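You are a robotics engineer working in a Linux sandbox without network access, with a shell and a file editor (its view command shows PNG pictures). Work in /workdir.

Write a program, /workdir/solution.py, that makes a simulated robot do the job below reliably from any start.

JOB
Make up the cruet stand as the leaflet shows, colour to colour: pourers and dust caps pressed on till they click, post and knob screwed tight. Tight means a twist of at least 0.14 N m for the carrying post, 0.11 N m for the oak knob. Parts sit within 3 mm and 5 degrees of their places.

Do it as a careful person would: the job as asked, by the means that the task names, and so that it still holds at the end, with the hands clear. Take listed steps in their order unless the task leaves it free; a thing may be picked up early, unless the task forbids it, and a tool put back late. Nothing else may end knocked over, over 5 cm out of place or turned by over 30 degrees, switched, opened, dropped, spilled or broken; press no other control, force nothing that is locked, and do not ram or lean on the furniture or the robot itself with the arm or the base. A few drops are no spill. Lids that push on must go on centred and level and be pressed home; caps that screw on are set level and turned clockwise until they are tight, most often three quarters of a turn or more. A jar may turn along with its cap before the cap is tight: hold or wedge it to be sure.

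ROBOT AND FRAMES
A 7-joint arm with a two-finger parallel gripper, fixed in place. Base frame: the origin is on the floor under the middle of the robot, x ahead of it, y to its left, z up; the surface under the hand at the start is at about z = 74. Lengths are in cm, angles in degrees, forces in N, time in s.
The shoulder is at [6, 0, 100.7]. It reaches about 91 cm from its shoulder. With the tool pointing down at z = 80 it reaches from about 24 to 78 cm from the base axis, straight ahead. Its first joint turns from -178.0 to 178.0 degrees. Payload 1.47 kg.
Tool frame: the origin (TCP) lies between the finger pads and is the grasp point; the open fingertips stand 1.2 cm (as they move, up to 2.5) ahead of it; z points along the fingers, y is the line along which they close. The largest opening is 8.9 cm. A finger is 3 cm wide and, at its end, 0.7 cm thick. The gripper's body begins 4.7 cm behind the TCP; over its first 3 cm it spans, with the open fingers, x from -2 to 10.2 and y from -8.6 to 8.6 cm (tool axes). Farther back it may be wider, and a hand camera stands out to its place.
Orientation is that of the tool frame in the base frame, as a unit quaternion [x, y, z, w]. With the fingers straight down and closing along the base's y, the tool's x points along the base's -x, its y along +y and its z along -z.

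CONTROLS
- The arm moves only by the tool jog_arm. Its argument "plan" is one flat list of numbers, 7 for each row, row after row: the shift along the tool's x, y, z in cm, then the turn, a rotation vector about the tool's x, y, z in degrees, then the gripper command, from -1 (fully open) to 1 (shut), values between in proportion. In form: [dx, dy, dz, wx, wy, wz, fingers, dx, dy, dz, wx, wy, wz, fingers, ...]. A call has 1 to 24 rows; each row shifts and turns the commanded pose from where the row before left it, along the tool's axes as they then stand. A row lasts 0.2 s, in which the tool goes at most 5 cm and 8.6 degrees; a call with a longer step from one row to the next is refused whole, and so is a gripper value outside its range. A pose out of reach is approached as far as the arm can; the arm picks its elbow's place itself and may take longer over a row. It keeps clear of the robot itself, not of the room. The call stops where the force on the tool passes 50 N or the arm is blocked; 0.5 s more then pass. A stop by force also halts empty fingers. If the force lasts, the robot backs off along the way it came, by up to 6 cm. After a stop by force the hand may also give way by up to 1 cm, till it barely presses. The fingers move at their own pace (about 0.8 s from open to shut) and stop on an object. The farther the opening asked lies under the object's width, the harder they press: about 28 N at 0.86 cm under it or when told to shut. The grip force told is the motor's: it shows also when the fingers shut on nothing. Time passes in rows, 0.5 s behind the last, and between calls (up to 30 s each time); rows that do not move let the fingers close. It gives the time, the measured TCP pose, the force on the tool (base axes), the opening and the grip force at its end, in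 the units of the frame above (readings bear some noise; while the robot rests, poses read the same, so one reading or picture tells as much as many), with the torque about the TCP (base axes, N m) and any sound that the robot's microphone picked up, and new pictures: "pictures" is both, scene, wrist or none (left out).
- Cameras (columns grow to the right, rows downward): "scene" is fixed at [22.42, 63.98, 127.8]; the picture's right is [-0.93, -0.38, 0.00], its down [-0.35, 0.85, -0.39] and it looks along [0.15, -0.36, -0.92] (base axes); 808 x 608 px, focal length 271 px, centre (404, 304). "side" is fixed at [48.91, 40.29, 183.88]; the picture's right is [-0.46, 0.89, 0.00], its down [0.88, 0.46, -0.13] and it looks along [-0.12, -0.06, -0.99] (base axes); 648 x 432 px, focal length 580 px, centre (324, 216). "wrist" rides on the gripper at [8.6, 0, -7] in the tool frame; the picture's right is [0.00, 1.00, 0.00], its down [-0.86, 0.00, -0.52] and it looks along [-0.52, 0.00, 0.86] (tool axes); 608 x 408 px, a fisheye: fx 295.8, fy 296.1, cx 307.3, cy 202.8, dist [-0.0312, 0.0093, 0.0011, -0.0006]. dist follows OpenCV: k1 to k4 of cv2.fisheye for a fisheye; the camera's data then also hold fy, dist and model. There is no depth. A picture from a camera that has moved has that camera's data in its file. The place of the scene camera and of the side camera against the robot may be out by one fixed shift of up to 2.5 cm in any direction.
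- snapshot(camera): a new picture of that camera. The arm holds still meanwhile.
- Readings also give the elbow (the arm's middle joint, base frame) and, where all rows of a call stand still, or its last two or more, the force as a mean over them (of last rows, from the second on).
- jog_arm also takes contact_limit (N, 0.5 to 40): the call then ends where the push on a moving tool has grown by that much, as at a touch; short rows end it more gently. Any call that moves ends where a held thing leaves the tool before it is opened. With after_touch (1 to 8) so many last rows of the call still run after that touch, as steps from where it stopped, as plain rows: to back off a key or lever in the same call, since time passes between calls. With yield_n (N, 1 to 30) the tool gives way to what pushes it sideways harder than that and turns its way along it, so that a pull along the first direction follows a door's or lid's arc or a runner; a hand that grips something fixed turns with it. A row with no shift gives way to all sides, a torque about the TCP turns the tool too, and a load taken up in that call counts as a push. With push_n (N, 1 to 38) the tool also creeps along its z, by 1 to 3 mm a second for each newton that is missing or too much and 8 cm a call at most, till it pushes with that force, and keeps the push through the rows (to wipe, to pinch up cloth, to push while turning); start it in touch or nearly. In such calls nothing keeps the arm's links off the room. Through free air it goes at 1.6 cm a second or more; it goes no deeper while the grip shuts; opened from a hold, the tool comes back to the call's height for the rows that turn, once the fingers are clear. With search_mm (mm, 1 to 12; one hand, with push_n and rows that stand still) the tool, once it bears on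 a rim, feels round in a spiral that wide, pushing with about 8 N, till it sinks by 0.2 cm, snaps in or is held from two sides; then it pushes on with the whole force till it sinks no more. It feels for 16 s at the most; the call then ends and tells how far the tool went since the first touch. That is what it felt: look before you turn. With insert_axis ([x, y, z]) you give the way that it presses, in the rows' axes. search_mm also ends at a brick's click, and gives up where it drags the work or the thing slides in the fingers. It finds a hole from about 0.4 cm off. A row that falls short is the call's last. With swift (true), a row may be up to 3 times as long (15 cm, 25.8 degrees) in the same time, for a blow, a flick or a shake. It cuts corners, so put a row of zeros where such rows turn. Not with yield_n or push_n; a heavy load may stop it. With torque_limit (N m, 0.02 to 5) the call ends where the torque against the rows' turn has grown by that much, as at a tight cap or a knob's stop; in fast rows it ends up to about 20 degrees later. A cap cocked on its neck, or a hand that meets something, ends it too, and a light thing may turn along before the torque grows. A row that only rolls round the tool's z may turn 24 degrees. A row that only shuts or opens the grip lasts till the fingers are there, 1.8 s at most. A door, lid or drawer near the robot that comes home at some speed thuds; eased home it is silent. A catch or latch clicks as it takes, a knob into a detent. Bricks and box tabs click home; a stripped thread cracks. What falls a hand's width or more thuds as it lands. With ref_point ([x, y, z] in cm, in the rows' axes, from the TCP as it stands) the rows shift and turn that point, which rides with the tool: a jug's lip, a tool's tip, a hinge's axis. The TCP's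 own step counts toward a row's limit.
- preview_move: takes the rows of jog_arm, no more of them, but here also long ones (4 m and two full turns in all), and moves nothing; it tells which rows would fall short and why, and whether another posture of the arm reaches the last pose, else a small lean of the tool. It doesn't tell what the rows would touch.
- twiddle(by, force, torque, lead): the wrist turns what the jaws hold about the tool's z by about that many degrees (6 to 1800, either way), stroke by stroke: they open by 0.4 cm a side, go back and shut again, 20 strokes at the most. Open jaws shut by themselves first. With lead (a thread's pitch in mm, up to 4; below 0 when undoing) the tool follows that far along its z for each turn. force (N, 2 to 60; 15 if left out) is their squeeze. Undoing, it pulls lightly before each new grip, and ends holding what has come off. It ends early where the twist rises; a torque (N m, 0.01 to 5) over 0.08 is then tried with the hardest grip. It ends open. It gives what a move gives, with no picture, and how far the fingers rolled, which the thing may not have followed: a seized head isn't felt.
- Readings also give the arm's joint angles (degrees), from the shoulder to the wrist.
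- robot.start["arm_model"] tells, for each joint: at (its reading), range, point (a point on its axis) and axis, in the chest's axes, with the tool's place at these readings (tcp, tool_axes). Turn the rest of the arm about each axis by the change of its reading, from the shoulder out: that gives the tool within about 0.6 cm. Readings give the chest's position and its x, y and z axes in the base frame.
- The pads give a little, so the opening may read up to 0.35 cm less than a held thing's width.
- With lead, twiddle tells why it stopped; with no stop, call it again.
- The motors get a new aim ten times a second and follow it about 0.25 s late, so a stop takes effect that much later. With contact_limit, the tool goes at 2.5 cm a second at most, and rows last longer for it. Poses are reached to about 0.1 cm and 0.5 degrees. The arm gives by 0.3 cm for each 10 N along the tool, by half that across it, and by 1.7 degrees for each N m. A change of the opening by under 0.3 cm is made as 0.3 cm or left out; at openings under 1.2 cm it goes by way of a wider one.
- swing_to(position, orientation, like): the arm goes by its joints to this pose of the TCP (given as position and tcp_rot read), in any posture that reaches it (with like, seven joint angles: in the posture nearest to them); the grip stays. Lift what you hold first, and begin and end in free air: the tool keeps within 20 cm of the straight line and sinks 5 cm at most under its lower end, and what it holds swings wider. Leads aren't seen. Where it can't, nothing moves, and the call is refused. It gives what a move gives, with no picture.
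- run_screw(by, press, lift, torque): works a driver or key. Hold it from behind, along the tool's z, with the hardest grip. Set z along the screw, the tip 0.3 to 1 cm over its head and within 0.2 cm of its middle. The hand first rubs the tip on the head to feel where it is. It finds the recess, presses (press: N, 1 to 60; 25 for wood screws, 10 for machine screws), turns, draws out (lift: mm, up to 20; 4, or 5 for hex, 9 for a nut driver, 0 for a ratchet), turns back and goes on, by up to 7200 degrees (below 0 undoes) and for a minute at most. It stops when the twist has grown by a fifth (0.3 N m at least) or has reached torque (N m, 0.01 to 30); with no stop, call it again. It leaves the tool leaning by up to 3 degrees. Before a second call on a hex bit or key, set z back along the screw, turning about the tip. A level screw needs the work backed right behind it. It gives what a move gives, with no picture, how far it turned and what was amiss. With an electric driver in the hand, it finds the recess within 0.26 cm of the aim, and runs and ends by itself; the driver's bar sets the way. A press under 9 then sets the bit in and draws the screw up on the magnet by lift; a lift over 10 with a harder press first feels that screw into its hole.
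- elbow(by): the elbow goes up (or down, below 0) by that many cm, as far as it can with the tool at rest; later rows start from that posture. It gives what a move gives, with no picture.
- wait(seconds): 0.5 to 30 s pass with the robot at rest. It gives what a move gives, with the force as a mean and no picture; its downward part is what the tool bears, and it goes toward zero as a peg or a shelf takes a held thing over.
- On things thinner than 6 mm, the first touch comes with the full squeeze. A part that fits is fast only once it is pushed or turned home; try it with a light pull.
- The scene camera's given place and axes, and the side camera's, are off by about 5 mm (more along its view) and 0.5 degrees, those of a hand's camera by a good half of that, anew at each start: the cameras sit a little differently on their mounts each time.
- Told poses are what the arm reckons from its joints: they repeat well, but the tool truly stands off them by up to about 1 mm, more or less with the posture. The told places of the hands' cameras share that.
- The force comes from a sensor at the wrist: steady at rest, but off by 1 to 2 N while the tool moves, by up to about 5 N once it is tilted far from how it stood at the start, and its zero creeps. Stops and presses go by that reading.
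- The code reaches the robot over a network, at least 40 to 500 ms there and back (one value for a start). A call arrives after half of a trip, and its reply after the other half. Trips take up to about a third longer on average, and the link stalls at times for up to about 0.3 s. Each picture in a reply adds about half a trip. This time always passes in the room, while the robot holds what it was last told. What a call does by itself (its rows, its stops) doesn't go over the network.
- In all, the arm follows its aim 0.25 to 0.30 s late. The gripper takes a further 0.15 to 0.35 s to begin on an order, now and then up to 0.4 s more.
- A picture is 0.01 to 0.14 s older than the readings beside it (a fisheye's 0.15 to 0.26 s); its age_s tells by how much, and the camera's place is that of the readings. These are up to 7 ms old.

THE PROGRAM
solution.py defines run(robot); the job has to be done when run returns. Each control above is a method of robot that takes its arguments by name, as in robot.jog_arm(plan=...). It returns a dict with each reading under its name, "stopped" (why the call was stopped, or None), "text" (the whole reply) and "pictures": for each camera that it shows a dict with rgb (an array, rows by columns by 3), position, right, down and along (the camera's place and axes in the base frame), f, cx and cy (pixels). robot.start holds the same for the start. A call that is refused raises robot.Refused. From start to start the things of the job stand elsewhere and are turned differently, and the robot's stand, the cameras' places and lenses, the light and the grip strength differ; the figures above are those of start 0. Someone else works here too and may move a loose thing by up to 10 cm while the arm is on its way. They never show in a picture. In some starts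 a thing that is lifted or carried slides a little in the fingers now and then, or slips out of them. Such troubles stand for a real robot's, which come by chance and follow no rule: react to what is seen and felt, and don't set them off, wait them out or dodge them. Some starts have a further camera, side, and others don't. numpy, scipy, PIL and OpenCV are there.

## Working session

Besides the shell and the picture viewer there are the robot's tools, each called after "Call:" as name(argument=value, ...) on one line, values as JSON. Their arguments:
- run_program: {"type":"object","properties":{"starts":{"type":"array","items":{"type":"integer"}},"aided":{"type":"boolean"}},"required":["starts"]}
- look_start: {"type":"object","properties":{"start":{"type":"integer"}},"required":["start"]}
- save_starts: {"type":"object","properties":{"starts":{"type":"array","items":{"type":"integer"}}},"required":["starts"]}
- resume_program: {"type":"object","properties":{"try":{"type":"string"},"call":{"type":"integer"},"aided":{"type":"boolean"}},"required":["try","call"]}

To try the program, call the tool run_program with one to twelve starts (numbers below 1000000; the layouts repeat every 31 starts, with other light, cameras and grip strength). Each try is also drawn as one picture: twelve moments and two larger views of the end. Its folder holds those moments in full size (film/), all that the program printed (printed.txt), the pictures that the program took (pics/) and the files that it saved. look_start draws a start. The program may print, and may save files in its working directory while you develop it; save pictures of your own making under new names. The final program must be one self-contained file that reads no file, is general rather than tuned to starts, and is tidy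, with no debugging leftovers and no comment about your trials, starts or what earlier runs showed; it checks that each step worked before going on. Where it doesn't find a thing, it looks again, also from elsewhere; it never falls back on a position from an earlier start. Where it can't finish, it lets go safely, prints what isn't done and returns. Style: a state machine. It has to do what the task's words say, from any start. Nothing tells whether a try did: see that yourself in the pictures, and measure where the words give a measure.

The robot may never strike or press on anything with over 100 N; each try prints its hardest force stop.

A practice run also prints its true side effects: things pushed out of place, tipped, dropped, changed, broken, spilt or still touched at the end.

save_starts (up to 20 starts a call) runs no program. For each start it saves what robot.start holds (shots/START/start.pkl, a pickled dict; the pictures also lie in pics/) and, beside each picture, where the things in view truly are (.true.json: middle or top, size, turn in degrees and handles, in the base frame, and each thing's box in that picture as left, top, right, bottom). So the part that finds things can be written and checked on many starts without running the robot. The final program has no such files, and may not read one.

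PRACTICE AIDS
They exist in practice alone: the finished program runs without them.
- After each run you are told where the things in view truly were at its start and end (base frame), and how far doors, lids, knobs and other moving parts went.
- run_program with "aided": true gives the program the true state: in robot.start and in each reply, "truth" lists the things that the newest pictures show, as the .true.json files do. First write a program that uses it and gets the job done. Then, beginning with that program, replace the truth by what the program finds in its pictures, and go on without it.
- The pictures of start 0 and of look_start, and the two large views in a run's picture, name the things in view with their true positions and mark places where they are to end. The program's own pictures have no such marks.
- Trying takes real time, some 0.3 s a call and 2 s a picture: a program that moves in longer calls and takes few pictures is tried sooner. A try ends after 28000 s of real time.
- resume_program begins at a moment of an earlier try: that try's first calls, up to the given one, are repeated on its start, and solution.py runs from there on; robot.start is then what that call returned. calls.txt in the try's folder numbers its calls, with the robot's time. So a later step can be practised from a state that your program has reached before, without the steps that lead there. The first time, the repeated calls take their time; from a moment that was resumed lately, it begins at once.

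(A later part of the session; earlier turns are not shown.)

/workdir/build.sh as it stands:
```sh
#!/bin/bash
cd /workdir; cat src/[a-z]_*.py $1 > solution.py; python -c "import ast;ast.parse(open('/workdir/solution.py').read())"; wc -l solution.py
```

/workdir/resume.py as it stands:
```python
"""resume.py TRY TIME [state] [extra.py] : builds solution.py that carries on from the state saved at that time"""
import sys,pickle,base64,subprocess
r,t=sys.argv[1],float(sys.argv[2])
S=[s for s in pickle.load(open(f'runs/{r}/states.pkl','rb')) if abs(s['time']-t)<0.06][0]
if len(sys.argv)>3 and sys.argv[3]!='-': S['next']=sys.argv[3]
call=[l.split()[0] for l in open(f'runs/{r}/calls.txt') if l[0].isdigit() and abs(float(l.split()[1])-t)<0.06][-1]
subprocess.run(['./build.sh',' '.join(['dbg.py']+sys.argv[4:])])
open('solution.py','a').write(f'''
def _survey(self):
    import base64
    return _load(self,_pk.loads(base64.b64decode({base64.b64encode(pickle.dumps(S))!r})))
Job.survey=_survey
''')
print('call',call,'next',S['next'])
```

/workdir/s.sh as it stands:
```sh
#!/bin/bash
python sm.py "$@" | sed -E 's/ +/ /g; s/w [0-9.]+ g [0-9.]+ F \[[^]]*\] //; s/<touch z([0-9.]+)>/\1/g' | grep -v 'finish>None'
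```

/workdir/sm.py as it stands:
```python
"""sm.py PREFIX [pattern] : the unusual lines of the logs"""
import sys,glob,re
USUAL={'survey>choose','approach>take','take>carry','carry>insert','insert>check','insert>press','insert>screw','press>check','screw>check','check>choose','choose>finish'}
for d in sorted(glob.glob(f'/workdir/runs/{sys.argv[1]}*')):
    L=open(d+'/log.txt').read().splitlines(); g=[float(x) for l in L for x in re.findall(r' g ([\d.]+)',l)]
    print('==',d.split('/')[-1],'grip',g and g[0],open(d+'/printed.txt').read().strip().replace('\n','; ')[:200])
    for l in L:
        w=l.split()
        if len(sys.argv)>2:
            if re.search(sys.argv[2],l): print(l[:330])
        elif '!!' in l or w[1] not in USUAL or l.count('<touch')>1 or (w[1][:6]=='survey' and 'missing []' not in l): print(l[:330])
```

```bash
cd /workdir; python resume.py 024_start22 1185.1 choose
```

```text
1675 solution.py
call 429 next choose
```

Call:
resume_program(try="024_start22", call=429, aided=true)

```text
start 22: the program ran to its end; ended at 1449 s after 44 calls; force stops 0; side effects: none; picture: runs/025_start22/film.png
truly, at the start (base frame, cm): marble cruet base middle [7.8, 51.2, 76.1], turned -3.0 degrees; olive oil cruet middle [5.2, 34.0, 80.9], turned 150.0 degrees; cork drip collar middle [18.6, 31.5, 74.5], turned 12.0 degrees; sunflower oil cruet middle [-20.2, 45.5, 80.9], turned 115.0 degrees; cork drip collar middle [51.2, 55.3, 74.5], turned 136.0 degrees; wine vinegar cruet middle [-6.8, 31.3, 80.9], turned 83.0 degrees; cork drip collar middle [54.5, 43.6, 74.5], turned -179.0 degrees; rice vinegar cruet middle [-18.8, 57.1, 80.9], turned -140.0 degrees; cork drip collar middle [26.8, 34.6, 74.5], turned -6.0 degrees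; carrying post middle [42.3, 57.5, 84.7], turned -90.0 degrees; green pourer middle [28.0, 57.5, 79.0], turned 0.0 degrees; green dust cap middle [27.7, 72.8, 74.9], turned 168.0 degrees; yellow pourer middle [37.0, 57.5, 79.0], turned 0.0 degrees; yellow dust cap middle [-9.2, 48.0, 74.9], turned -132.0 degrees; red pourer middle [23.5, 57.5, 79.0], turned 0.0 degrees; red dust cap middle [26.6, 65.2, 74.9], turned -7.0 degrees
truly, at the end (base frame, cm): marble cruet base middle [7.8, 51.2, 76.1], turned -3.0 degrees; olive oil cruet middle [3.4, 56.2, 82.1], turned 151.0 degrees; cork drip collar middle [12.2, 46.3, 86.9], turned 26.0 degrees; sunflower oil cruet middle [12.7, 55.6, 82.1], turned 69.0 degrees; cork drip collar middle [12.6, 55.6, 86.9], turned 169.0 degrees; wine vinegar cruet middle [2.9, 46.8, 82.1], turned 57.0 degrees; cork drip collar middle [3.5, 56.2, 86.9], turned -128.0 degrees; rice vinegar cruet middle [12.3, 46.3, 82.1], turned -171.0 degrees; cork drip collar middle [2.9, 46.7, 86.9], turned 9.0 degrees; carrying post middle [7.8, 51.2, 87.0], turned -70.0 degrees; green pourer middle [3.4, 56.2, 90.8], turned 141.0 degrees; green dust cap middle [3.4, 56.2, 93.9], turned 82.0 degrees; yellow pourer middle [12.7, 55.6, 90.8], turned 41.0 degrees; yellow dust cap middle [12.7, 55.6, 93.9], turned 131.0 degrees; red pourer middle [2.9, 46.8, 90.8], turned -3.0 degrees; red dust cap middle [2.9, 46.8, 93.9], turned 14.0 degrees
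```

```bash
cd /workdir; cut -c1-230 runs/025_start22/log.txt; grep -n 't1408.2\|t1207.5' runs/024_start8/log.txt | cut -c1-60; python resume.py 024_start8 1207.5 inspect
```

```text
t1191.8 approach>inspect cap (green) q3 14 n1 cpu0 pitch 0 twist -35 cost 37.2 foot [37.89 54.48 74.73] T90 Y-85 err [-1.87 -8.08  0.17] tilt 0 !!
t1207.5 inspect>choose cap (green) q3 -11 n4 cpu1 foot [36.13 45.43 74.  ] err [-0.03  0.07  0.  ] tilt 0
t1213.2 approach>take cap (green) q3 7 n1 cpu0 pitch 0 twist 0 cost 2.4 foot [36.09 45.45 74.  ] err [0.01 0.05 0.  ] tilt 0
t1219.4 take>carry cap (green) q3 7 n3 cpu0 w 1.48 g 27.0 F [0.4, 0.3, 0.1] foot [36.1  45.41 76.02] err [ 0.1  -0.01 -0.02] tilt 0
t1224.2 carry>insert cap (green) q3 27 n1 cpu0 w 1.48 g 26.1 F [0.1, 0.4, 0.1] foot [ 3.39 55.97 96.41] err [ 0.01  0.03 -0.01] tilt 0 aim [ 0.01 -0.01] tw 0.0 P 0 <see_held [-0.05  0.03 -0.05  0.1 ] [0.41]>
t1231.2 insert>press cap (green) q3 23 n2 cpu0 w 1.48 g 26.9 F [0.6, 0.4, 0.7] foot [ 3.34 56.12 93.17] err [0.06 0.08 0.03] tilt 0 <touch z96.22>
t1236.4 press>check cap (green) q3 24 n4 cpu0 w 1.48 g 26.7 F [0.6, -0.9, 10.0] foot [ 3.32 56.18 93.  ] err [-0.02  0.03 -0.  ] tilt 1 <snap F10.0 z96.05>
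t1242.0 check>choose cap (green) q3 24 n4 cpu0 err [0.09 0.14 0.  ] tilt 0
t1245.7 approach>take knob q3 14 n1 cpu0 pitch 0 twist 0 cost 2.5 foot [23.37 47.52 74.  ] 
t1253.5 take>carry knob q3 13 n4 cpu0 w 3.84 g 26.8 F [0.4, 0.0, -0.4] foot [23.39 47.46 75.97] 
t1257.3 carry>insert knob q3 26 n1 cpu0 w 3.84 g 26.8 F [0.3, -0.1, 0.0] foot [ 7.82 51.22 99.18]  aim [-0.04  0.13] tw 0.0 P -0 <see_held [ 0.1   0.04 -0.17  2.22] [0.61]>
t1273.8 insert>screw knob q3 26 n10 cpu0 w 3.84 g 26.9 F [1.3, 1.9, -0.1] foot [ 7.75 51.1  96.43]  <touch z100.9> <touch z100.36>
t1444.0 screw>check knob q3 43 n5 cpu0  <rolled 1050.0 z100.13> <rolled 900.0 z99.97> <the twist at the wrist rose to the torque asked for [7.77, 51.19, 100.01] [0.3, 0.4, -0.2]> <rolled 183.0 z100.01>
t1446.7 check>choose knob q3 43 n2 cpu0 
t1446.7 choose>finish knob q3 43 n0 cpu0 
t1449.2 finish>None knob q3 33 n1 cpu0 
133:t1207.5 inspect>take cap (red) q3 19 n4 cpu1 foot [35.49
153:t1408.2 inspect>take cap (red) q3 20 n4 cpu1 foot [35.5 
1675 solution.py
call 403 next inspect
```

Call:
resume_program(try="024_start8", call=403, aided=true)

```text
start 8: the program ran to its end; ended at 1520 s after 57 calls; force stops 0; side effects: none; picture: runs/026_start8/film.png
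truly, at the start (base frame, cm): marble cruet base middle [12.0, 49.0, 76.1], turned 0.0 degrees; olive oil cruet middle [-10.0, 49.2, 80.9], turned 10.0 degrees; cork drip collar middle [34.6, 40.9, 74.5], turned -88.0 degrees; sunflower oil cruet middle [14.6, 64.5, 80.9], turned 146.0 degrees; cork drip collar middle [44.5, 33.8, 74.5], turned 64.0 degrees; wine vinegar cruet middle [-3.2, 62.9, 80.9], turned -12.0 degrees; cork drip collar middle [18.6, 33.6, 74.5], turned 165.0 degrees; rice vinegar cruet middle [-15.7, 60.6, 80.9], turned -96.0 degrees; cork drip collar middle [48.0, 40.9, 74.5], turned 17.0 degrees; carrying post middle [46.4, 63.1, 84.7], turned -87.0 degrees; green pourer middle [32.1, 62.3, 79.0], turned 3.0 degrees; green dust cap middle [13.2, 28.4, 74.9], turned 126.0 degrees; yellow pourer middle [41.1, 62.8, 79.0], turned 3.0 degrees; yellow dust cap middle [21.4, 28.2, 74.9], turned 127.0 degrees; red pourer middle [27.6, 62.0, 79.0], turned 3.0 degrees; red dust cap middle [31.7, 36.1, 74.9], turned 163.0 degrees
truly, at the end (base frame, cm): marble cruet base middle [12.0, 49.0, 76.1], turned 0.0 degrees; olive oil cruet middle [7.4, 53.7, 82.1], turned -9.0 degrees; cork drip collar middle [7.4, 44.3, 86.9], turned -55.0 degrees; sunflower oil cruet middle [16.8, 53.6, 82.1], turned 132.0 degrees; cork drip collar middle [16.8, 53.6, 86.9], turned 90.0 degrees; wine vinegar cruet middle [7.4, 44.3, 82.1], turned -23.0 degrees; cork drip collar middle [16.8, 44.1, 86.9], turned -158.0 degrees; rice vinegar cruet middle [16.7, 44.2, 82.1], turned -129.0 degrees; cork drip collar middle [7.4, 53.7, 86.9], turned 63.0 degrees; carrying post middle [12.0, 49.0, 87.0], turned -61.0 degrees; green pourer middle [7.4, 53.7, 90.8], turned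 -123.0 degrees; green dust cap middle [7.4, 53.7, 93.9], turned 144.0 degrees; yellow pourer middle [16.8, 53.6, 90.8], turned 12.0 degrees; yellow dust cap middle [16.8, 53.6, 93.9], turned -169.0 degrees; red pourer middle [7.4, 44.3, 90.8], turned 50.0 degrees; red dust cap middle [7.4, 44.3, 93.9], turned -151.0 degrees
```

```bash
cd /workdir; cut -c1-230 runs/026_start8/log.txt | head -16; cat > tmp/opt.py <<'E'
_SEED=2; _DROP=dict(post=1)
E
./build.sh dbg.py
```

```text
t1228.8 inspect>take cap (red) q3 21 n6 cpu1 foot [35.48 42.67 75.8 ] T180 Y0 err [0.02 0.13 0.  ] tilt 180
t1243.9 take>carry cap (red) q3 36 n5 cpu0 w 1.48 g 25.7 F [0.2, 1.2, -0.8] foot [35.46 42.67 77.79] err [0.04 0.03 0.01] tilt 180
t1243.9 carry>park cap (red) q3 36 n0 cpu0 w 1.48 g 25.7 F [0.2, 1.2, -0.8] foot [35.46 42.67 77.79] err [0.04 0.03 0.01] tilt 180
t1254.6 park>inspect cap (red) q3 -23 n4 cpu1 foot [34.89 42.   74.73] T90 Y55 err [-0.6  -1.94  0.17] tilt 0 !!
t1272.7 inspect>choose cap (red) q3 -93 n5 cpu1 foot [34.83 40.71 74.  ] err [-0.03  0.09  0.  ] tilt 0 <!! short row 3 (row 3: joint 6, 7 at its end (1 is at the shoulder); short by 0.3 cm and 7.0 >
t1283.6 approach>take cap (red) q3 3 n4 cpu0 pitch 0 twist 0 cost 2.4 foot [34.86 40.74 74.  ] err [-0.06  0.06  0.  ] tilt 0 <!! short row 5 (row 5: joint 6, 7 at its end (1 is at the shoulder); short by 0.9 cm and 1.0 > <!! shor
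t1290.3 take>carry cap (red) q3 4 n3 cpu0 w 1.48 g 25.8 F [-0.5, -0.1, -0.4] foot [34.87 40.74 76.02] err [ 0.03  0.07 -0.02] tilt 1
t1295.2 carry>insert cap (red) q3 22 n1 cpu0 w 1.48 g 25.8 F [-0.3, 0.0, -0.4] foot [ 7.28 44.12 96.45] err [ 0.02  0.07 -0.05] tilt 0 aim [0.03 0.  ] tw 0.0 P -0 <see_held [-0.    0.06 -0.15 -0.69] [0.46]>
t1302.4 insert>press cap (red) q3 23 n2 cpu0 w 1.48 g 26.3 F [-0.4, 0.2, 0.4] foot [ 7.4  44.23 93.16] err [0.01 0.07 0.04] tilt 0 <touch z96.15>
t1306.6 press>check cap (red) q3 23 n3 cpu0 w 1.48 g 25.7 F [-0.7, -0.2, 8.2] foot [ 7.39 44.24 93.05] err [ 0.02  0.07 -0.05] tilt 0 <snap F8.2 z96.04>
t1311.3 check>choose cap (red) q3 23 n3 cpu0 err [0.02 0.11 0.  ] tilt 0
t1314.6 approach>take knob q3 33 n1 cpu0 pitch 0 twist 10 cost 2.6 foot [ 0.07 36.41 74.  ] 
t1324.3 take>carry knob q3 34 n5 cpu0 w 3.78 g 25.3 F [-0.3, 0.1, -0.6] foot [ 0.02 36.38 76.05] 
t1329.1 carry>insert knob q3 26 n1 cpu0 w 3.78 g 25.5 F [-0.3, -0.2, -0.7] foot [12.22 48.94 99.18]  aim [-0.01  0.1 ] tw 0.0 P 0 <see_held [ 0.14  0.03 -0.19  2.14] [0.59]>
t1339.6 insert>screw knob q3 27 n4 cpu0 w 3.78 g 25.6 F [-0.3, 0.1, 0.0] foot [12.   48.92 96.46]  <touch z100.9> <touch z100.35>
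t1514.2 screw>check knob q3 40 n8 cpu0  <rolled 1050.0 z100.34> <rolled 900.0 z100.15> <the twist at the wrist rose to the torque asked for [12.04, 49.03, 100.16] [-0.1, 0.1, -0.5]> <rolled 183.0 z100.16>
1675 solution.py
```

Call:
run_program(starts=[31,32,33,34,35,36,37,38,39,40,41,42], aided=true)

```text
start 31: the program ran to its end; ended at 964 s after 320 calls; force stops 0; side effects: none; picture: runs/027_start31/film.png
truly, at the start (base frame, cm): marble cruet base middle [35.4, 41.6, 76.1], turned 26.0 degrees; olive oil cruet middle [7.8, 58.4, 80.9], turned -162.0 degrees; cork drip collar middle [56.7, -3.1, 74.5], turned -57.0 degrees; sunflower oil cruet middle [22.3, 29.5, 80.9], turned -19.0 degrees; cork drip collar middle [55.0, 6.1, 74.5], turned -150.0 degrees; wine vinegar cruet middle [24.2, 64.4, 80.9], turned 113.0 degrees; cork drip collar middle [47.5, 8.2, 74.5], turned -54.0 degrees; rice vinegar cruet middle [12.5, 50.5, 80.9], turned 54.0 degrees; cork drip collar middle [49.1, 18.5, 74.5], turned -105.0 degrees; carrying post middle [70.6, 17.8, 84.7], turned -135.0 degrees; green pourer middle [60.5, 27.9, 79.0], turned -45.0 degrees; green dust cap middle [38.8, 25.7, 74.9], turned 132.0 degrees; yellow pourer middle [66.8, 21.6, 79.0], turned -45.0 degrees; yellow dust cap middle [39.9, 13.2, 74.9], turned 151.0 degrees; red pourer middle [57.3, 31.1, 79.0], turned -45.0 degrees; red dust cap middle [80.5, 16.0, 74.9], turned 84.0 degrees
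truly, at the end (base frame, cm): marble cruet base middle [35.5, 41.6, 76.1], turned 26.0 degrees; olive oil cruet middle [29.2, 43.9, 82.1], turned -129.0 degrees; cork drip collar middle [29.2, 43.9, 86.9], turned 9.0 degrees; sunflower oil cruet middle [37.7, 47.9, 82.1], turned -19.0 degrees; cork drip collar middle [37.6, 48.0, 86.9], turned -118.0 degrees; wine vinegar cruet middle [33.2, 35.4, 82.1], turned 75.0 degrees; cork drip collar middle [33.2, 35.4, 86.9], turned -32.0 degrees; rice vinegar cruet middle [41.6, 39.4, 82.1], turned -21.0 degrees; cork drip collar middle [41.6, 39.3, 86.9], turned -121.0 degrees; carrying post middle [35.5, 41.6, 87.0], turned -104.0 degrees; green pourer middle [29.2, 43.9, 90.8], turned -60.0 degrees; green dust cap middle [29.2, 43.9, 93.9], turned 146.0 degrees; yellow pourer middle [37.7, 47.9, 90.8], turned 24.0 degrees; yellow dust cap middle [37.7, 47.9, 93.9], turned -174.0 degrees; red pourer middle [33.2, 35.4, 90.8], turned 6.0 degrees; red dust cap middle [33.2, 35.4, 93.9], turned 125.0 degrees

start 32: the program ran to its end; ended at 904 s after 288 calls; force stops 0; side effects: none; picture: runs/027_start32/film.png
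truly, at the start (base frame, cm): marble cruet base middle [6.2, 57.8, 76.1], turned 87.0 degrees; olive oil cruet middle [-16.9, 52.8, 80.9], turned 179.0 degrees; cork drip collar middle [49.3, 33.6, 74.5], turned 36.0 degrees; sunflower oil cruet middle [-7.6, 38.6, 80.9], turned 157.0 degrees; cork drip collar middle [27.1, 48.6, 74.5], turned -180.0 degrees; wine vinegar cruet middle [0.5, 40.4, 80.9], turned -19.0 degrees; cork drip collar middle [36.9, 29.1, 74.5], turned -13.0 degrees; rice vinegar cruet middle [24.2, 41.9, 80.9], turned 161.0 degrees; cork drip collar middle [41.8, 49.6, 74.5], turned 171.0 degrees; carrying post middle [46.6, 58.4, 84.7], turned -90.0 degrees; green pourer middle [32.3, 58.3, 79.0], turned 0.0 degrees; green dust cap middle [21.4, 62.3, 74.9], turned -20.0 degrees; yellow pourer middle [41.3, 58.3, 79.0], turned 0.0 degrees; yellow dust cap middle [39.3, 71.1, 74.9], turned -95.0 degrees; red pourer middle [27.8, 58.2, 79.0], turned 0.0 degrees; red dust cap middle [54.5, 59.0, 74.9], turned 165.0 degrees
truly, at the end (base frame, cm): marble cruet base middle [6.2, 57.9, 76.1], turned 87.0 degrees; olive oil cruet middle [1.2, 53.5, 82.1], turned 141.0 degrees; cork drip collar middle [1.2, 53.5, 86.9], turned 69.0 degrees; sunflower oil cruet middle [1.7, 62.7, 82.1], turned 142.0 degrees; cork drip collar middle [11.0, 62.5, 86.9], turned -151.0 degrees; wine vinegar cruet middle [10.7, 52.9, 82.1], turned -32.0 degrees; cork drip collar middle [1.7, 62.8, 86.9], turned 37.0 degrees; rice vinegar cruet middle [11.0, 62.4, 82.1], turned 170.0 degrees; cork drip collar middle [10.7, 53.0, 86.9], turned -148.0 degrees; carrying post middle [6.2, 57.9, 87.0], turned -56.0 degrees; green pourer middle [1.2, 53.5, 90.8],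 turned 49.0 degrees; green dust cap middle [1.2, 53.5, 93.9], turned -71.0 degrees; yellow pourer middle [1.7, 62.7, 90.8], turned 35.0 degrees; yellow dust cap middle [1.7, 62.7, 93.9], turned -65.0 degrees; red pourer middle [10.7, 52.9, 90.8], turned 16.0 degrees; red dust cap middle [10.7, 52.9, 93.9], turned -137.0 degrees

start 33: the program ran to its end; ended at 596 s after 234 calls; force stops 0; side effects: none; picture: runs/027_start33/film.png
truly, at the start (base frame, cm): marble cruet base middle [12.3, 57.7, 76.1], turned -2.0 degrees; olive oil cruet middle [-16.2, 43.9, 80.9], turned -164.0 degrees; cork drip collar middle [36.2, 71.2, 74.5], turned 93.0 degrees; sunflower oil cruet middle [-5.1, 41.1, 80.9], turned 86.0 degrees; cork drip collar middle [33.3, 42.3, 74.5], turned -130.0 degrees; wine vinegar cruet middle [-10.9, 57.4, 80.9], turned 149.0 degrees; cork drip collar middle [43.7, 46.2, 74.5], turned 81.0 degrees; rice vinegar cruet middle [-3.6, 52.4, 80.9], turned 90.0 degrees; cork drip collar middle [41.5, 54.0, 74.5], turned 20.0 degrees; carrying post middle [45.3, 62.6, 84.7], turned -88.0 degrees; green pourer middle [31.0, 62.2, 79.0], turned 2.0 degrees; green dust cap middle [22.7, 43.6, 74.9], turned 111.0 degrees; yellow pourer middle [40.0, 62.5, 79.0], turned 2.0 degrees; yellow dust cap middle [32.3, 35.9, 74.9], turned 164.0 degrees; red pourer middle [26.5, 62.1, 79.0], turned 2.0 degrees; red dust cap middle [53.2, 60.4, 74.9], turned 119.0 degrees
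truly, at the end (base frame, cm): marble cruet base middle [13.7, 56.1, 76.1], turned 41.0 degrees; olive oil cruet middle [-16.2, 43.9, 80.9], turned -164.0 degrees; cork drip collar middle [36.2, 71.2, 74.5], turned 93.0 degrees; sunflower oil cruet middle [-5.1, 41.1, 80.9], turned 86.0 degrees; cork drip collar middle [33.3, 42.3, 74.5], turned -130.0 degrees; wine vinegar cruet middle [-10.9, 57.4, 80.9], turned 149.0 degrees; cork drip collar middle [43.7, 46.2, 74.5], turned 81.0 degrees; rice vinegar cruet middle [-3.7, 52.0, 80.9], turned 84.0 degrees; cork drip collar middle [41.5, 54.0, 74.5], turned 20.0 degrees; carrying post middle [1.5, 53.4, 76.7], turned -114.0 degrees; green pourer middle [31.0, 62.2, 79.0], turned 2.0 degrees; green dust cap middle [22.7, 43.6, 74.9], turned 111.0 degrees; yellow pourer middle [40.0, 62.4, 79.0], turned 2.0 degrees; yellow dust cap middle [32.3, 35.9, 74.9], turned 164.0 degrees; red pourer middle [26.5, 62.1, 79.0], turned 2.0 degrees; red dust cap middle [53.2, 60.4, 74.9], turned 119.0 degrees
Stopping: post: too many goes to grip it
Not done: post
Not done: cruet (blue)
Not done: cruet (red)
Not done: cruet (yellow)
Not done: cruet (green)
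Not done: collar (blue)
Not done: collar (red)
Not done: collar (yellow)
Not done: collar (green)
Not done: pourer (blue)
Not done: pourer (red)
Not done: pourer (yellow)
Not done: pourer (green)
Not done: cap (blue)
Not done: cap (red)
Not done: cap (yellow)
Not done: cap (green)
Not done: knob

start 34: the program ran to its end; ended at 912 s after 262 calls; force stops 0; side effects: none; picture: runs/027_start34/film.png
truly, at the start (base frame, cm): marble cruet base middle [48.0, 9.5, 76.1], turned 4.0 degrees; olive oil cruet middle [60.5, 34.2, 80.9], turned -12.0 degrees; cork drip collar middle [39.0, -35.1, 74.5], turned -92.0 degrees; sunflower oil cruet middle [42.0, 42.7, 80.9], turned -164.0 degrees; cork drip collar middle [64.1, 2.3, 74.5], turned 21.0 degrees; wine vinegar cruet middle [33.5, 22.8, 80.9], turned 140.0 degrees; cork drip collar middle [47.8, -5.0, 74.5], turned -75.0 degrees; rice vinegar cruet middle [28.9, 35.6, 80.9], turned 175.0 degrees; cork drip collar middle [31.9, -26.0, 74.5], turned -179.0 degrees; carrying post middle [57.5, -27.3, 84.7], turned 180.0 degrees; green pourer middle [57.5, -13.0, 79.0], turned -90.0 degrees; green dust cap middle [39.5, -8.9, 74.9], turned -5.0 degrees; yellow pourer middle [57.5, -22.0, 79.0], turned -90.0 degrees; yellow dust cap middle [69.9, -14.4, 74.9], turned -22.0 degrees; red pourer middle [57.5, -8.5, 79.0], turned -90.0 degrees; red dust cap middle [35.4, 5.1, 74.9], turned -8.0 degrees
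truly, at the end (base frame, cm): marble cruet base middle [48.0, 9.5, 76.1], turned 4.0 degrees; olive oil cruet middle [43.1, 13.9, 82.1], turned -43.0 degrees; cork drip collar middle [43.1, 13.9, 86.9], turned -44.0 degrees; sunflower oil cruet middle [52.4, 14.6, 82.1], turned 163.0 degrees; cork drip collar middle [53.0, 5.2, 86.9], turned 55.0 degrees; wine vinegar cruet middle [43.6, 4.5, 82.1], turned 107.0 degrees; cork drip collar middle [43.7, 4.5, 86.9], turned -10.0 degrees; rice vinegar cruet middle [53.0, 5.2, 82.1], turned 105.0 degrees; cork drip collar middle [52.5, 14.6, 86.9], turned -117.0 degrees; carrying post middle [48.0, 9.5, 87.0], turned -145.0 degrees; green pourer middle [43.1, 13.9, 90.8], turned -86.0 degrees; green dust cap middle [43.1, 13.9, 93.9], turned 21.0 degrees; yellow pourer middle [52.4, 14.6, 90.8], turned -10.0 degrees; yellow dust cap middle [52.4, 14.6, 93.9], turned 97.0 degrees; red pourer middle [43.6, 4.5, 90.8], turned -15.0 degrees; red dust cap middle [43.6, 4.5, 93.9], turned -62.0 degrees

start 35: the program ran to its end; ended at 906 s after 277 calls; force stops 0; side effects: none; picture: runs/027_start35/film.png
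truly, at the start (base frame, cm): marble cruet base middle [34.8, 40.7, 76.1], turned -134.0 degrees; olive oil cruet middle [8.2, 55.4, 80.9], turned 37.0 degrees; cork drip collar middle [36.9, 23.2, 74.5], turned -52.0 degrees; sunflower oil cruet middle [12.7, 42.2, 80.9], turned 54.0 degrees; cork drip collar middle [43.7, 9.1, 74.5], turned -57.0 degrees; wine vinegar cruet middle [23.5, 59.4, 80.9], turned 101.0 degrees; cork drip collar middle [53.4, 6.8, 74.5], turned 55.0 degrees; rice vinegar cruet middle [18.6, 48.3, 80.9], turned 158.0 degrees; cork drip collar middle [58.3, 23.1, 74.5], turned -141.0 degrees; carrying post middle [70.6, 25.9, 84.7], turned -126.0 degrees; green pourer middle [59.0, 34.3, 79.0], turned -36.0 degrees; green dust cap middle [44.1, 24.0, 74.9], turned 96.0 degrees; yellow pourer middle [66.3, 29.0, 79.0], turned -36.0 degrees; yellow dust cap middle [78.3, 23.3, 74.9], turned -145.0 degrees; red pourer middle [55.3, 36.9, 79.0], turned -36.0 degrees; red dust cap middle [21.3, 31.6, 74.9], turned 11.0 degrees
truly, at the end (base frame, cm): marble cruet base middle [34.8, 40.7, 76.1], turned -134.0 degrees; olive oil cruet middle [41.5, 40.9, 82.1], turned -22.0 degrees; cork drip collar middle [28.3, 40.7, 86.9], turned 12.0 degrees; sunflower oil cruet middle [34.9, 34.2, 82.1], turned 22.0 degrees; cork drip collar middle [35.0, 34.1, 86.9], turned -11.0 degrees; wine vinegar cruet middle [34.7, 47.5, 82.1], turned 87.0 degrees; cork drip collar middle [41.5, 40.9, 86.9], turned 76.0 degrees; rice vinegar cruet middle [28.2, 40.8, 82.1], turned 123.0 degrees; cork drip collar middle [34.7, 47.4, 86.9], turned -86.0 degrees; carrying post middle [34.8, 40.7, 87.0], turned -93.0 degrees; green pourer middle [41.5, 40.9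, 90.8], turned 0.0 degrees; green dust cap middle [41.5, 40.9, 93.9], turned 113.0 degrees; yellow pourer middle [34.9, 34.2, 90.8], turned 28.0 degrees; yellow dust cap middle [34.9, 34.2, 93.9], turned -94.0 degrees; red pourer middle [34.7, 47.5, 90.8], turned -13.0 degrees; red dust cap middle [34.7, 47.5, 93.9], turned 6.0 degrees

start 36: the program ran to its end; ended at 977 s after 302 calls; force stops 0; side effects: none; picture: runs/027_start36/film.png
truly, at the start (base frame, cm): marble cruet base middle [1.8, 49.6, 76.1], turned -171.0 degrees; olive oil cruet middle [-16.9, 55.7, 80.9], turned -25.0 degrees; cork drip collar middle [19.7, 37.8, 74.5], turned 94.0 degrees; sunflower oil cruet middle [-5.1, 33.0, 80.9], turned 5.0 degrees; cork drip collar middle [12.9, 31.0, 74.5], turned 143.0 degrees; wine vinegar cruet middle [-26.0, 48.7, 80.9], turned -152.0 degrees; cork drip collar middle [41.8, 35.1, 74.5], turned -155.0 degrees; rice vinegar cruet middle [3.1, 29.8, 80.9], turned -85.0 degrees; cork drip collar middle [54.4, 49.6, 74.5], turned 96.0 degrees; carrying post middle [35.9, 46.1, 84.7], turned -113.0 degrees; green pourer middle [22.8, 51.8, 79.0], turned -23.0 degrees; green dust cap middle [32.8, 61.1, 74.9], turned -143.0 degrees; yellow pourer middle [31.1, 48.2, 79.0], turned -23.0 degrees; yellow dust cap middle [34.3, 32.1, 74.9], turned -135.0 degrees; red pourer middle [18.7, 53.6, 79.0], turned -23.0 degrees; red dust cap middle [42.8, 42.5, 74.9], turned -179.0 degrees
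truly, at the end (base frame, cm): marble cruet base middle [1.8, 49.6, 76.1], turned -171.0 degrees; olive oil cruet middle [7.2, 45.9, 82.1], turned -49.0 degrees; cork drip collar middle [5.6, 55.1, 86.9], turned 104.0 degrees; sunflower oil cruet middle [-2.1, 44.3, 82.1], turned -12.0 degrees; cork drip collar middle [-3.5, 53.4, 86.9], turned 166.0 degrees; wine vinegar cruet middle [5.6, 55.1, 82.1], turned 165.0 degrees; cork drip collar middle [-2.1, 44.3, 86.9], turned -106.0 degrees; rice vinegar cruet middle [-3.5, 53.5, 82.1], turned -70.0 degrees; cork drip collar middle [7.3, 45.8, 86.9], turned 139.0 degrees; carrying post middle [1.8, 49.6, 87.0], turned -75.0 degrees; green pourer middle [7.2, 45.9, 90.8], turned -7.0 degrees; green dust cap middle [7.2, 45.9, 93.9], turned -121.0 degrees; yellow pourer middle [-2.1, 44.3, 90.8], turned 5.0 degrees; yellow dust cap middle [-2.1, 44.3, 93.9], turned -84.0 degrees; red pourer middle [5.6, 55.1, 90.8], turned -59.0 degrees; red dust cap middle [5.6, 55.1, 93.9], turned -88.0 degrees

start 37: the program ran to its end; ended at 942 s after 287 calls; force stops 0; side effects: none; picture: runs/027_start37/film.png
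truly, at the start (base frame, cm): marble cruet base middle [4.0, 44.7, 76.1], turned -81.0 degrees; olive oil cruet middle [-35.2, 55.5, 80.9], turned -106.0 degrees; cork drip collar middle [26.1, 29.6, 74.5], turned -179.0 degrees; sunflower oil cruet middle [-14.9, 59.6, 80.9], turned -13.0 degrees; cork drip collar middle [33.2, 36.4, 74.5], turned -112.0 degrees; wine vinegar cruet middle [-11.1, 41.8, 80.9], turned 51.0 degrees; cork drip collar middle [52.6, 57.6, 74.5], turned 126.0 degrees; rice vinegar cruet middle [-15.5, 29.2, 80.9], turned 47.0 degrees; cork drip collar middle [42.6, 43.7, 74.5], turned -122.0 degrees; carrying post middle [44.6, 56.6, 84.7], turned -92.0 degrees; green pourer middle [30.3, 57.1, 79.0], turned -2.0 degrees; green dust cap middle [50.0, 32.8, 74.9], turned 84.0 degrees; yellow pourer middle [39.3, 56.8, 79.0], turned -2.0 degrees; yellow dust cap middle [3.3, 31.8, 74.9], turned -62.0 degrees; red pourer middle [25.8, 57.3, 79.0], turned -2.0 degrees; red dust cap middle [22.2, 34.0, 74.9], turned 92.0 degrees
truly, at the end (base frame, cm): marble cruet base middle [4.0, 44.7, 76.1], turned -81.0 degrees; olive oil cruet middle [7.8, 49.9, 82.1], turned -165.0 degrees; cork drip collar middle [0.1, 39.2, 86.9], turned 174.0 degrees; sunflower oil cruet middle [9.4, 40.7, 82.1], turned -36.0 degrees; cork drip collar middle [-1.4, 48.7, 86.9], turned -67.0 degrees; wine vinegar cruet middle [-1.4, 48.7, 82.1], turned 37.0 degrees; cork drip collar middle [7.7, 49.9, 86.9], turned -68.0 degrees; rice vinegar cruet middle [0.1, 39.2, 82.1], turned 10.0 degrees; cork drip collar middle [9.3, 40.7, 86.9], turned -87.0 degrees; carrying post middle [4.0, 44.7, 87.0], turned -59.0 degrees; green pourer middle [7.8, 49.9, 90.8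], turned 58.0 degrees; green dust cap middle [7.8, 49.9, 93.9], turned 136.0 degrees; yellow pourer middle [9.4, 40.7, 90.8], turned 25.0 degrees; yellow dust cap middle [9.4, 40.7, 93.9], turned -71.0 degrees; red pourer middle [-1.4, 48.7, 90.8], turned 26.0 degrees; red dust cap middle [-1.4, 48.7, 93.9], turned 126.0 degrees

start 38: the program ran to its end; ended at 956 s after 272 calls; force stops 0; side effects: none; picture: runs/027_start38/film.png
truly, at the start (base frame, cm): marble cruet base middle [54.3, 12.8, 76.1], turned -5.0 degrees; olive oil cruet middle [39.5, 28.7, 80.9], turned 76.0 degrees; cork drip collar middle [45.3, -24.0, 74.5], turned -39.0 degrees; sunflower oil cruet middle [55.9, -5.4, 80.9], turned -178.0 degrees; cork drip collar middle [32.1, -27.6, 74.5], turned 105.0 degrees; wine vinegar cruet middle [35.1, 9.3, 80.9], turned 113.0 degrees; cork drip collar middle [42.5, -7.4, 74.5], turned -6.0 degrees; rice vinegar cruet middle [59.8, 32.3, 80.9], turned 168.0 degrees; cork drip collar middle [46.5, -38.0, 74.5], turned 121.0 degrees; carrying post middle [64.8, -39.3, 84.7], turned -167.0 degrees; green pourer middle [61.5, -25.4, 79.0], turned -77.0 degrees; green dust cap middle [40.8, -34.4, 74.9], turned -32.0 degrees; yellow pourer middle [63.6, -34.2, 79.0], turned -77.0 degrees; yellow dust cap middle [32.7, -42.6, 74.9], turned 43.0 degrees; red pourer middle [60.5, -21.0, 79.0], turned -77.0 degrees; red dust cap middle [29.0, -46.0, 74.9], turned -20.0 degrees
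truly, at the end (base frame, cm): marble cruet base middle [54.3, 12.8, 76.1], turned -5.0 degrees; olive oil cruet middle [50.0, 18.0, 82.1], turned 57.0 degrees; cork drip collar middle [49.5, 8.6, 86.9], turned -8.0 degrees; sunflower oil cruet middle [59.5, 17.2, 82.1], turned -153.0 degrees; cork drip collar middle [50.1, 18.0, 86.9], turned 144.0 degrees; wine vinegar cruet middle [49.4, 8.5, 82.1], turned 96.0 degrees; cork drip collar middle [58.7, 7.8, 86.9], turned -16.0 degrees; rice vinegar cruet middle [58.7, 7.8, 82.1], turned 115.0 degrees; cork drip collar middle [59.5, 17.2, 86.9], turned -178.0 degrees; carrying post middle [54.3, 12.8, 87.0], turned -118.0 degrees; green pourer middle [50.0, 18.0, 90.8], turned -70.0 degrees; green dust cap middle [50.0, 18.0, 93.9], turned 6.0 degrees; yellow pourer middle [59.5, 17.2, 90.8], turned -8.0 degrees; yellow dust cap middle [59.5, 17.2, 93.9], turned 119.0 degrees; red pourer middle [49.4, 8.5, 90.8], turned -14.0 degrees; red dust cap middle [49.4, 8.5, 93.9], turned 117.0 degrees

start 39: the program ran to its end; ended at 947 s after 284 calls; force stops 0; side effects: none; picture: runs/027_start39/film.png
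truly, at the start (base frame, cm): marble cruet base middle [12.0, 49.0, 76.1], turned 0.0 degrees; olive oil cruet middle [-10.0, 49.2, 80.9], turned 10.0 degrees; cork drip collar middle [34.6, 40.9, 74.5], turned -88.0 degrees; sunflower oil cruet middle [14.6, 64.5, 80.9], turned 146.0 degrees; cork drip collar middle [44.5, 33.8, 74.5], turned 64.0 degrees; wine vinegar cruet middle [-3.2, 62.9, 80.9], turned -12.0 degrees; cork drip collar middle [18.6, 33.6, 74.5], turned 165.0 degrees; rice vinegar cruet middle [-15.7, 60.6, 80.9], turned -96.0 degrees; cork drip collar middle [48.0, 40.9, 74.5], turned 17.0 degrees; carrying post middle [46.4, 63.1, 84.7], turned -87.0 degrees; green pourer middle [32.1, 62.3, 79.0], turned 3.0 degrees; green dust cap middle [13.2, 28.4, 74.9], turned 126.0 degrees; yellow pourer middle [41.1, 62.8, 79.0], turned 3.0 degrees; yellow dust cap middle [21.4, 28.2, 74.9], turned 127.0 degrees; red pourer middle [27.6, 62.0, 79.0], turned 3.0 degrees; red dust cap middle [31.7, 36.1, 74.9], turned 163.0 degrees
truly, at the end (base frame, cm): marble cruet base middle [12.0, 49.0, 76.1], turned 0.0 degrees; olive oil cruet middle [7.4, 53.7, 82.1], turned -9.0 degrees; cork drip collar middle [7.3, 44.4, 86.9], turned -55.0 degrees; sunflower oil cruet middle [16.7, 53.7, 82.1], turned 132.0 degrees; cork drip collar middle [16.6, 53.7, 86.9], turned 91.0 degrees; wine vinegar cruet middle [7.3, 44.3, 82.1], turned -22.0 degrees; cork drip collar middle [16.6, 44.3, 86.9], turned -158.0 degrees; rice vinegar cruet middle [16.7, 44.3, 82.1], turned -130.0 degrees; cork drip collar middle [7.3, 53.8, 86.9], turned 62.0 degrees; carrying post middle [12.0, 49.0, 87.0], turned -61.0 degrees; green pourer middle [7.4, 53.7, 90.8], turned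 75.0 degrees; green dust cap middle [7.4, 53.7, 93.9], turned 150.0 degrees; yellow pourer middle [16.7, 53.7, 90.8], turned 12.0 degrees; yellow dust cap middle [16.7, 53.7, 93.9], turned 145.0 degrees; red pourer middle [7.3, 44.3, 90.8], turned 50.0 degrees; red dust cap middle [7.3, 44.3, 93.9], turned -163.0 degrees

start 40: the program ran to its end; ended at 904 s after 299 calls; force stops 0; side effects: none; picture: runs/027_start40/film.png
truly, at the start (base frame, cm): marble cruet base middle [1.8, 54.2, 76.1], turned 8.0 degrees; olive oil cruet middle [-24.8, 59.5, 80.9], turned 141.0 degrees; cork drip collar middle [37.8, 48.3, 74.5], turned -118.0 degrees; sunflower oil cruet middle [-36.7, 41.8, 80.9], turned -116.0 degrees; cork drip collar middle [45.3, 44.6, 74.5], turned 86.0 degrees; wine vinegar cruet middle [-12.7, 43.3, 80.9], turned 90.0 degrees; cork drip collar middle [2.4, 33.5, 74.5], turned -2.0 degrees; rice vinegar cruet middle [-11.7, 36.1, 80.9], turned 155.0 degrees; cork drip collar middle [12.1, 30.1, 74.5], turned 143.0 degrees; carrying post middle [36.0, 59.6, 84.7], turned -92.0 degrees; green pourer middle [21.7, 60.1, 79.0], turned -2.0 degrees; green dust cap middle [50.0, 45.4, 74.9], turned -55.0 degrees; yellow pourer middle [30.7, 59.8, 79.0], turned -2.0 degrees; yellow dust cap middle [12.8, 39.2, 74.9], turned 31.0 degrees; red pourer middle [17.2, 60.3, 79.0], turned -2.0 degrees; red dust cap middle [14.3, 43.2, 74.9], turned 68.0 degrees
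truly, at the end (base frame, cm): marble cruet base middle [1.8, 54.2, 76.1], turned 8.0 degrees; olive oil cruet middle [-3.6, 58.2, 82.1], turned 123.0 degrees; cork drip collar middle [5.6, 59.5, 86.9], turned -84.0 degrees; sunflower oil cruet middle [5.7, 59.5, 82.1], turned -172.0 degrees; cork drip collar middle [-3.5, 58.2, 86.9], turned 176.0 degrees; wine vinegar cruet middle [-2.1, 48.8, 82.1], turned 65.0 degrees; cork drip collar middle [7.2, 50.2, 86.9], turned -6.0 degrees; rice vinegar cruet middle [7.2, 50.2, 82.1], turned 127.0 degrees; cork drip collar middle [-2.2, 48.9, 86.9], turned 154.0 degrees; carrying post middle [1.8, 54.2, 87.0], turned -62.0 degrees; green pourer middle [-3.6, 58.2, 90.8], turned 81.0 degrees; green dust cap middle [-3.6, 58.2, 93.9], turned -2.0 degrees; yellow pourer middle [5.7, 59.5, 90.8], turned 50.0 degrees; yellow dust cap middle [5.7, 59.5, 93.9], turned 52.0 degrees; red pourer middle [-2.1, 48.8, 90.8], turned 57.0 degrees; red dust cap middle [-2.1, 48.8, 93.9], turned 79.0 degrees

start 41: the program ran to its end; ended at 962 s after 289 calls; force stops 0; side effects: none; picture: runs/027_start41/film.png
truly, at the start (base frame, cm): marble cruet base middle [38.8, 43.6, 76.1], turned 41.0 degrees; olive oil cruet middle [31.0, 75.9, 80.9], turned 137.0 degrees; cork drip collar middle [30.0, 29.3, 74.5], turned 84.0 degrees; sunflower oil cruet middle [2.4, 53.9, 80.9], turned 115.0 degrees; cork drip collar middle [50.4, 16.0, 74.5], turned -155.0 degrees; wine vinegar cruet middle [19.9, 60.3, 80.9], turned 103.0 degrees; cork drip collar middle [34.2, 17.9, 74.5], turned 142.0 degrees; rice vinegar cruet middle [31.8, 64.7, 80.9], turned -37.0 degrees; cork drip collar middle [64.1,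 9.7, 74.5], turned 73.0 degrees; carrying post middle [68.1, 22.3, 84.7], turned -145.0 degrees; green pourer middle [59.8, 33.9, 79.0], turned -55.0 degrees; green dust cap middle [41.6, 6.8, 74.9], turned -24.0 degrees; yellow pourer middle [65.0, 26.6, 79.0], turned -55.0 degrees; yellow dust cap middle [20.9, 49.7, 74.9], turned 163.0 degrees; red pourer middle [57.2, 37.6, 79.0], turned -55.0 degrees; red dust cap middle [45.6, 21.9, 74.9], turned -99.0 degrees
truly, at the end (base frame, cm): marble cruet base middle [38.8, 43.6, 76.1], turned 41.0 degrees; olive oil cruet middle [32.1, 44.1, 82.1], turned 104.0 degrees; cork drip collar middle [45.3, 43.2, 86.9], turned 111.0 degrees; sunflower oil cruet middle [39.2, 50.2, 82.1], turned 77.0 degrees; cork drip collar middle [39.2, 50.3, 86.9], turned -119.0 degrees; wine vinegar cruet middle [38.2, 37.1, 82.1], turned 75.0 degrees; cork drip collar middle [38.3, 37.1, 86.9], turned 158.0 degrees; rice vinegar cruet middle [45.3, 43.3, 82.1], turned -97.0 degrees; cork drip collar middle [32.1, 44.1, 86.9], turned 104.0 degrees; carrying post middle [38.8, 43.6, 87.0], turned -110.0 degrees; green pourer middle [32.1, 44.1, 90.8], turned 3.0 degrees; green dust cap middle [32.1, 44.1, 93.9], turned 6.0 degrees; yellow pourer middle [39.2, 50.2, 90.8], turned 27.0 degrees; yellow dust cap middle [39.2, 50.2, 93.9], turned 146.0 degrees; red pourer middle [38.2, 37.1, 90.8], turned -42.0 degrees; red dust cap middle [38.2, 37.1, 93.9], turned -79.0 degrees

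start 42: the program ran to its end; ended at 965 s after 271 calls; force stops 0; side effects: none; picture: runs/027_start42/film.png
truly, at the start (base frame, cm): marble cruet base middle [41.8, 10.5, 76.1], turned -94.0 degrees; olive oil cruet middle [37.8, 32.8, 80.9], turned 122.0 degrees; cork drip collar middle [31.5, -10.3, 74.5], turned -147.0 degrees; sunflower oil cruet middle [58.9, 11.8, 80.9], turned 59.0 degrees; cork drip collar middle [38.9, -40.2, 74.5], turned 72.0 degrees; wine vinegar cruet middle [63.7, 31.0, 80.9], turned -105.0 degrees; cork drip collar middle [52.3, -26.6, 74.5], turned 94.0 degrees; rice vinegar cruet middle [29.7, 32.7, 80.9], turned -101.0 degrees; cork drip collar middle [34.7, -19.6, 74.5], turned 101.0 degrees; carrying post middle [65.1, -27.3, 84.7], turned -172.0 degrees; green pourer middle [63.0, -13.1, 79.0], turned -82.0 degrees; green dust cap middle [47.6, -40.5, 74.9], turned 16.0 degrees; yellow pourer middle [64.3, -22.0, 79.0], turned -82.0 degrees; yellow dust cap middle [47.2, -5.8, 74.9], turned 127.0 degrees; red pourer middle [62.4, -8.7, 79.0], turned -82.0 degrees; red dust cap middle [52.7, -5.8, 74.9], turned -158.0 degrees
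truly, at the end (base frame, cm): marble cruet base middle [41.8, 10.5, 76.1], turned -94.0 degrees; olive oil cruet middle [46.9, 14.8, 82.1], turned 96.0 degrees; cork drip collar middle [36.8, 6.3, 86.9], turned -124.0 degrees; sunflower oil cruet middle [46.1, 5.4, 82.1], turned 24.0 degrees; cork drip collar middle [46.8, 14.8, 86.9], turned 143.0 degrees; wine vinegar cruet middle [37.5, 15.4, 82.1], turned -106.0 degrees; cork drip collar middle [46.2, 5.3, 86.9], turned 102.0 degrees; rice vinegar cruet middle [36.8, 6.2, 82.1], turned -154.0 degrees; cork drip collar middle [37.4, 15.5, 86.9], turned -170.0 degrees; carrying post middle [41.8, 10.5, 87.0], turned -131.0 degrees; green pourer middle [46.9, 14.8, 90.8], turned -9.0 degrees; green dust cap middle [46.9, 14.8, 93.9], turned 80.0 degrees; yellow pourer middle [46.1, 5.4, 90.8], turned -83.0 degrees; yellow dust cap middle [46.1, 5.4, 93.9], turned 134.0 degrees; red pourer middle [37.5, 15.4, 90.8], turned -86.0 degrees; red dust cap middle [37.5, 15.4, 93.9], turned -158.0 degrees
```

```bash
cd /workdir; ls runs/027_start33; ./s.sh 027 | cut -c1-260 | head -120
```

```text
calls.txt
film
film.png
log.txt
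pics
printed.txt
solution.py
start.pkl
states.pkl
== 027_start31 grip 27.7 
t323.8 carry collar (yellow) EXC !! Slipped() [49.1 31.95 90.53 0.19 -0.04] [-0.1, -0.3, 0.1] 0.04 <!! stopped in row 12: the held thing left the tool; the commanded pose is now the measured one [49.1, 31.95, 90.53] [-0.1, -0.3, 0.1]> <thud !! F0.1 z90.53>
t328.2 slipped>inspect collar (yellow) q3 22 n4 cpu0 foot [49.09 31.95 74. ] err [ 0.81 -4.05 -0.05] tilt 0 !!
t344.7 inspect>choose collar (yellow) q3 4 n4 cpu1 foot [49.78 27.91 74. ] err [ 0.12 -0.01 -0.05] tilt 0
t785.5 insert>screw knob q3 19 n19 cpu0 foot [35.42 41.54 96.44] 100.98 100.91 101.11 100.98 100.33
== 027_start32 grip 28.3 
== 027_start33 grip 27.8 Stopping: post: too many goes to grip it; Not done: post; Not done: cruet (blue); Not done: cruet (red); Not done: cruet (yellow); Not done: cruet (green); Not done: collar (blue); Not done: collar (r
t211.6 insert>carry post q3 11 n99 cpu0 foot [12.42 57.03 79.16] err [ 0.12 0.06 -1.46] tilt 0 !! 97.76 97.74 97.75 97.77 97.74 97.76 97.81 97.8 97.78 97.77 97.78 97.78 97.83 <to
t212.8 carry post EXC !! Slipped() [ 12.36 56.87 100.82 -0.42 17.99] [-0.1, -0.1, -0.7] 0.0 <!! stopped in row 1: the held thing left the tool; the commanded pose is now the measured one [12.36, 56.87, 100.82] [-0.1, -0.1, -0.7]>
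t217.5 slipped>inspect post q3 12 n4 cpu0 foot [12.4 57.69 76.8 ] err [ 0. -0.79 0.4 ] tilt 0 !!
t234.4 inspect>take post q3 -5 n4 cpu1 foot [12.4 57.69 76.8 ] err [ 0. -0.79 0.4 ] tilt 0 !!
t247.8 take>carry post q3 10 n4 cpu0 foot [12.3 57.68 80.15] err [-0.07 -0.71 0.35] tilt 0 !!
t258.3 carry>carry post q3 23 n3 cpu1 foot [14.28 58.67 80.95] err [0.75 0.32 0.35] tilt 1 !!
t263.6 carry>insert post q3 10 n1 cpu0 foot [13.84 56.08 80.1 ] err [-0.16 -0.85 0.3 ] tilt 1 !! aim [0. 0.] tw 0.0 P -0
t272.6 insert>screw post q3 10 n3 cpu0 foot [13.84 55.96 76.49] err [-0.15 -0.86 0.31] tilt 1 !! 95.49
t308.6 screw>inspect post q3 20 n10 cpu0 <!! the grip shut on nothing [13.85, 56.05, 95.15] [0.0, -0.4, 0.1]> <rolled 160.0 z95.15> <!! the jaws are shut, and hold nothing [13.85, 56.05, 95.15] [0.1, -0.3, 0.1]> <rolled 0.0 z95.15> <!! the jaws are shut, and h
t324.7 inspect>take post q3 7 n4 cpu1 foot [13.81 56.04 76.49] err [-12.31 -2.64 -9.99] tilt 100 !!
t338.9 take>inspect post q3 23 n5 cpu0 
t355.6 inspect>take post q3 12 n4 cpu1 foot [13.81 56.04 74. ] err [-12.31 -2.64 -7.5 ] tilt 100 !!
t369.6 take>inspect post q3 25 n5 cpu0 
t386.4 inspect>take post q3 16 n4 cpu1 foot [13.81 56.04 74. ] err [-12.31 -2.64 -7.5 ] tilt 100 !!
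t400.4 take>inspect post q3 28 n5 cpu0 
t417.2 inspect>take post q3 18 n4 cpu1 foot [13.81 56.04 74. ] err [-12.31 -2.64 -7.5 ] tilt 100 !!
t431.8 take>inspect post q3 33 n5 cpu0 
t448.5 inspect>take post q3 20 n4 cpu1 foot [13.81 56.04 74. ] err [-12.31 -2.64 -7.5 ] tilt 100 !!
t463.9 take>inspect post q3 35 n5 cpu0 
t480.7 inspect>take post q3 22 n4 cpu1 foot [13.81 56.04 74. ] err [-12.31 -2.64 -7.5 ] tilt 100 !!
t495.6 take>inspect post q3 37 n5 cpu0 
t515.9 inspect>take post q3 -6 n6 cpu1 foot [13.81 56.04 74. ] err [-12.31 -2.64 -7.5 ] tilt 100 !!
t529.9 take>inspect post q3 8 n5 cpu0 
t547.7 inspect>take post q3 -4 n4 cpu1 foot [13.81 56.04 74. ] err [-12.31 -2.64 -7.5 ] tilt 100 !!
t561.4 take>inspect post q3 9 n5 cpu0 
t578.1 inspect>take post q3 -1 n4 cpu1 foot [13.81 56.04 74. ] err [-12.31 -2.64 -7.5 ] tilt 100 !!
t593.2 take post EXC !! Trouble('post: too many goes to grip it') [13.82 56.01 99.53 -0.08 0. ] [0.2, -0.6, 0.6] 4.09
== 027_start34 grip 28.0 
== 027_start35 grip 28.0 
t728.9 insert>screw knob q3 -2 n5 cpu0 foot [34.85 40.73 96.49] 100.89 100.36
== 027_start36 grip 27.3 
== 027_start37 grip 28.2 
t303.7 insert>check cruet (green) q3 47 n7 cpu0 foot [ 7.77 49.97 75.23] err [-0.03 -0.1 -0.03] tilt 1 90.57 89.47
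t761.5 insert>screw knob q3 16 n4 cpu0 foot [ 3.93 44.62 96.46] 100.85 100.34
== 027_start38 grip 27.0 
== 027_start39 grip 27.4 
t236.2 approach>take cruet (green) q3 15 n3 cpu0 pitch 0 twist -20 cost 2.6 foot [-10.05 49.11 74. ] err [0.05 0.09 0. ] tilt 0 <!! short row 1>
t770.6 insert>screw knob q3 35 n5 cpu0 foot [11.99 48.89 96.45] 101.01 100.39
== 027_start40 grip 26.9 
t726.5 insert>screw knob q3 78 n5 cpu0 foot [ 1.89 54.17 96.45] 101.04 100.45
== 027_start41 grip 27.5 
t257.1 insert>check cruet (red) q3 21 n6 cpu0 foot [38.13 37.02 75.2 ] err [ 0.05 0.03 -0. ] tilt 1 90.42 89.34
t323.9 check>inspect cruet (green) q3 46 n2 cpu0 err [-0.06 -0.07 -0. ] tilt 0 <sits [0. 0. 0.] [0.] !!>
t345.3 inspect>choose cruet (green) q3 1 n6 cpu1 foot [32.16 44.17 75.2 ] err [-0.06 -0.07 -0. ] tilt 0 <sits [ 0.06 -0.07 0.01] [0.48 0.48 0.24 0.47]>
== 027_start42 grip 27.7 
```

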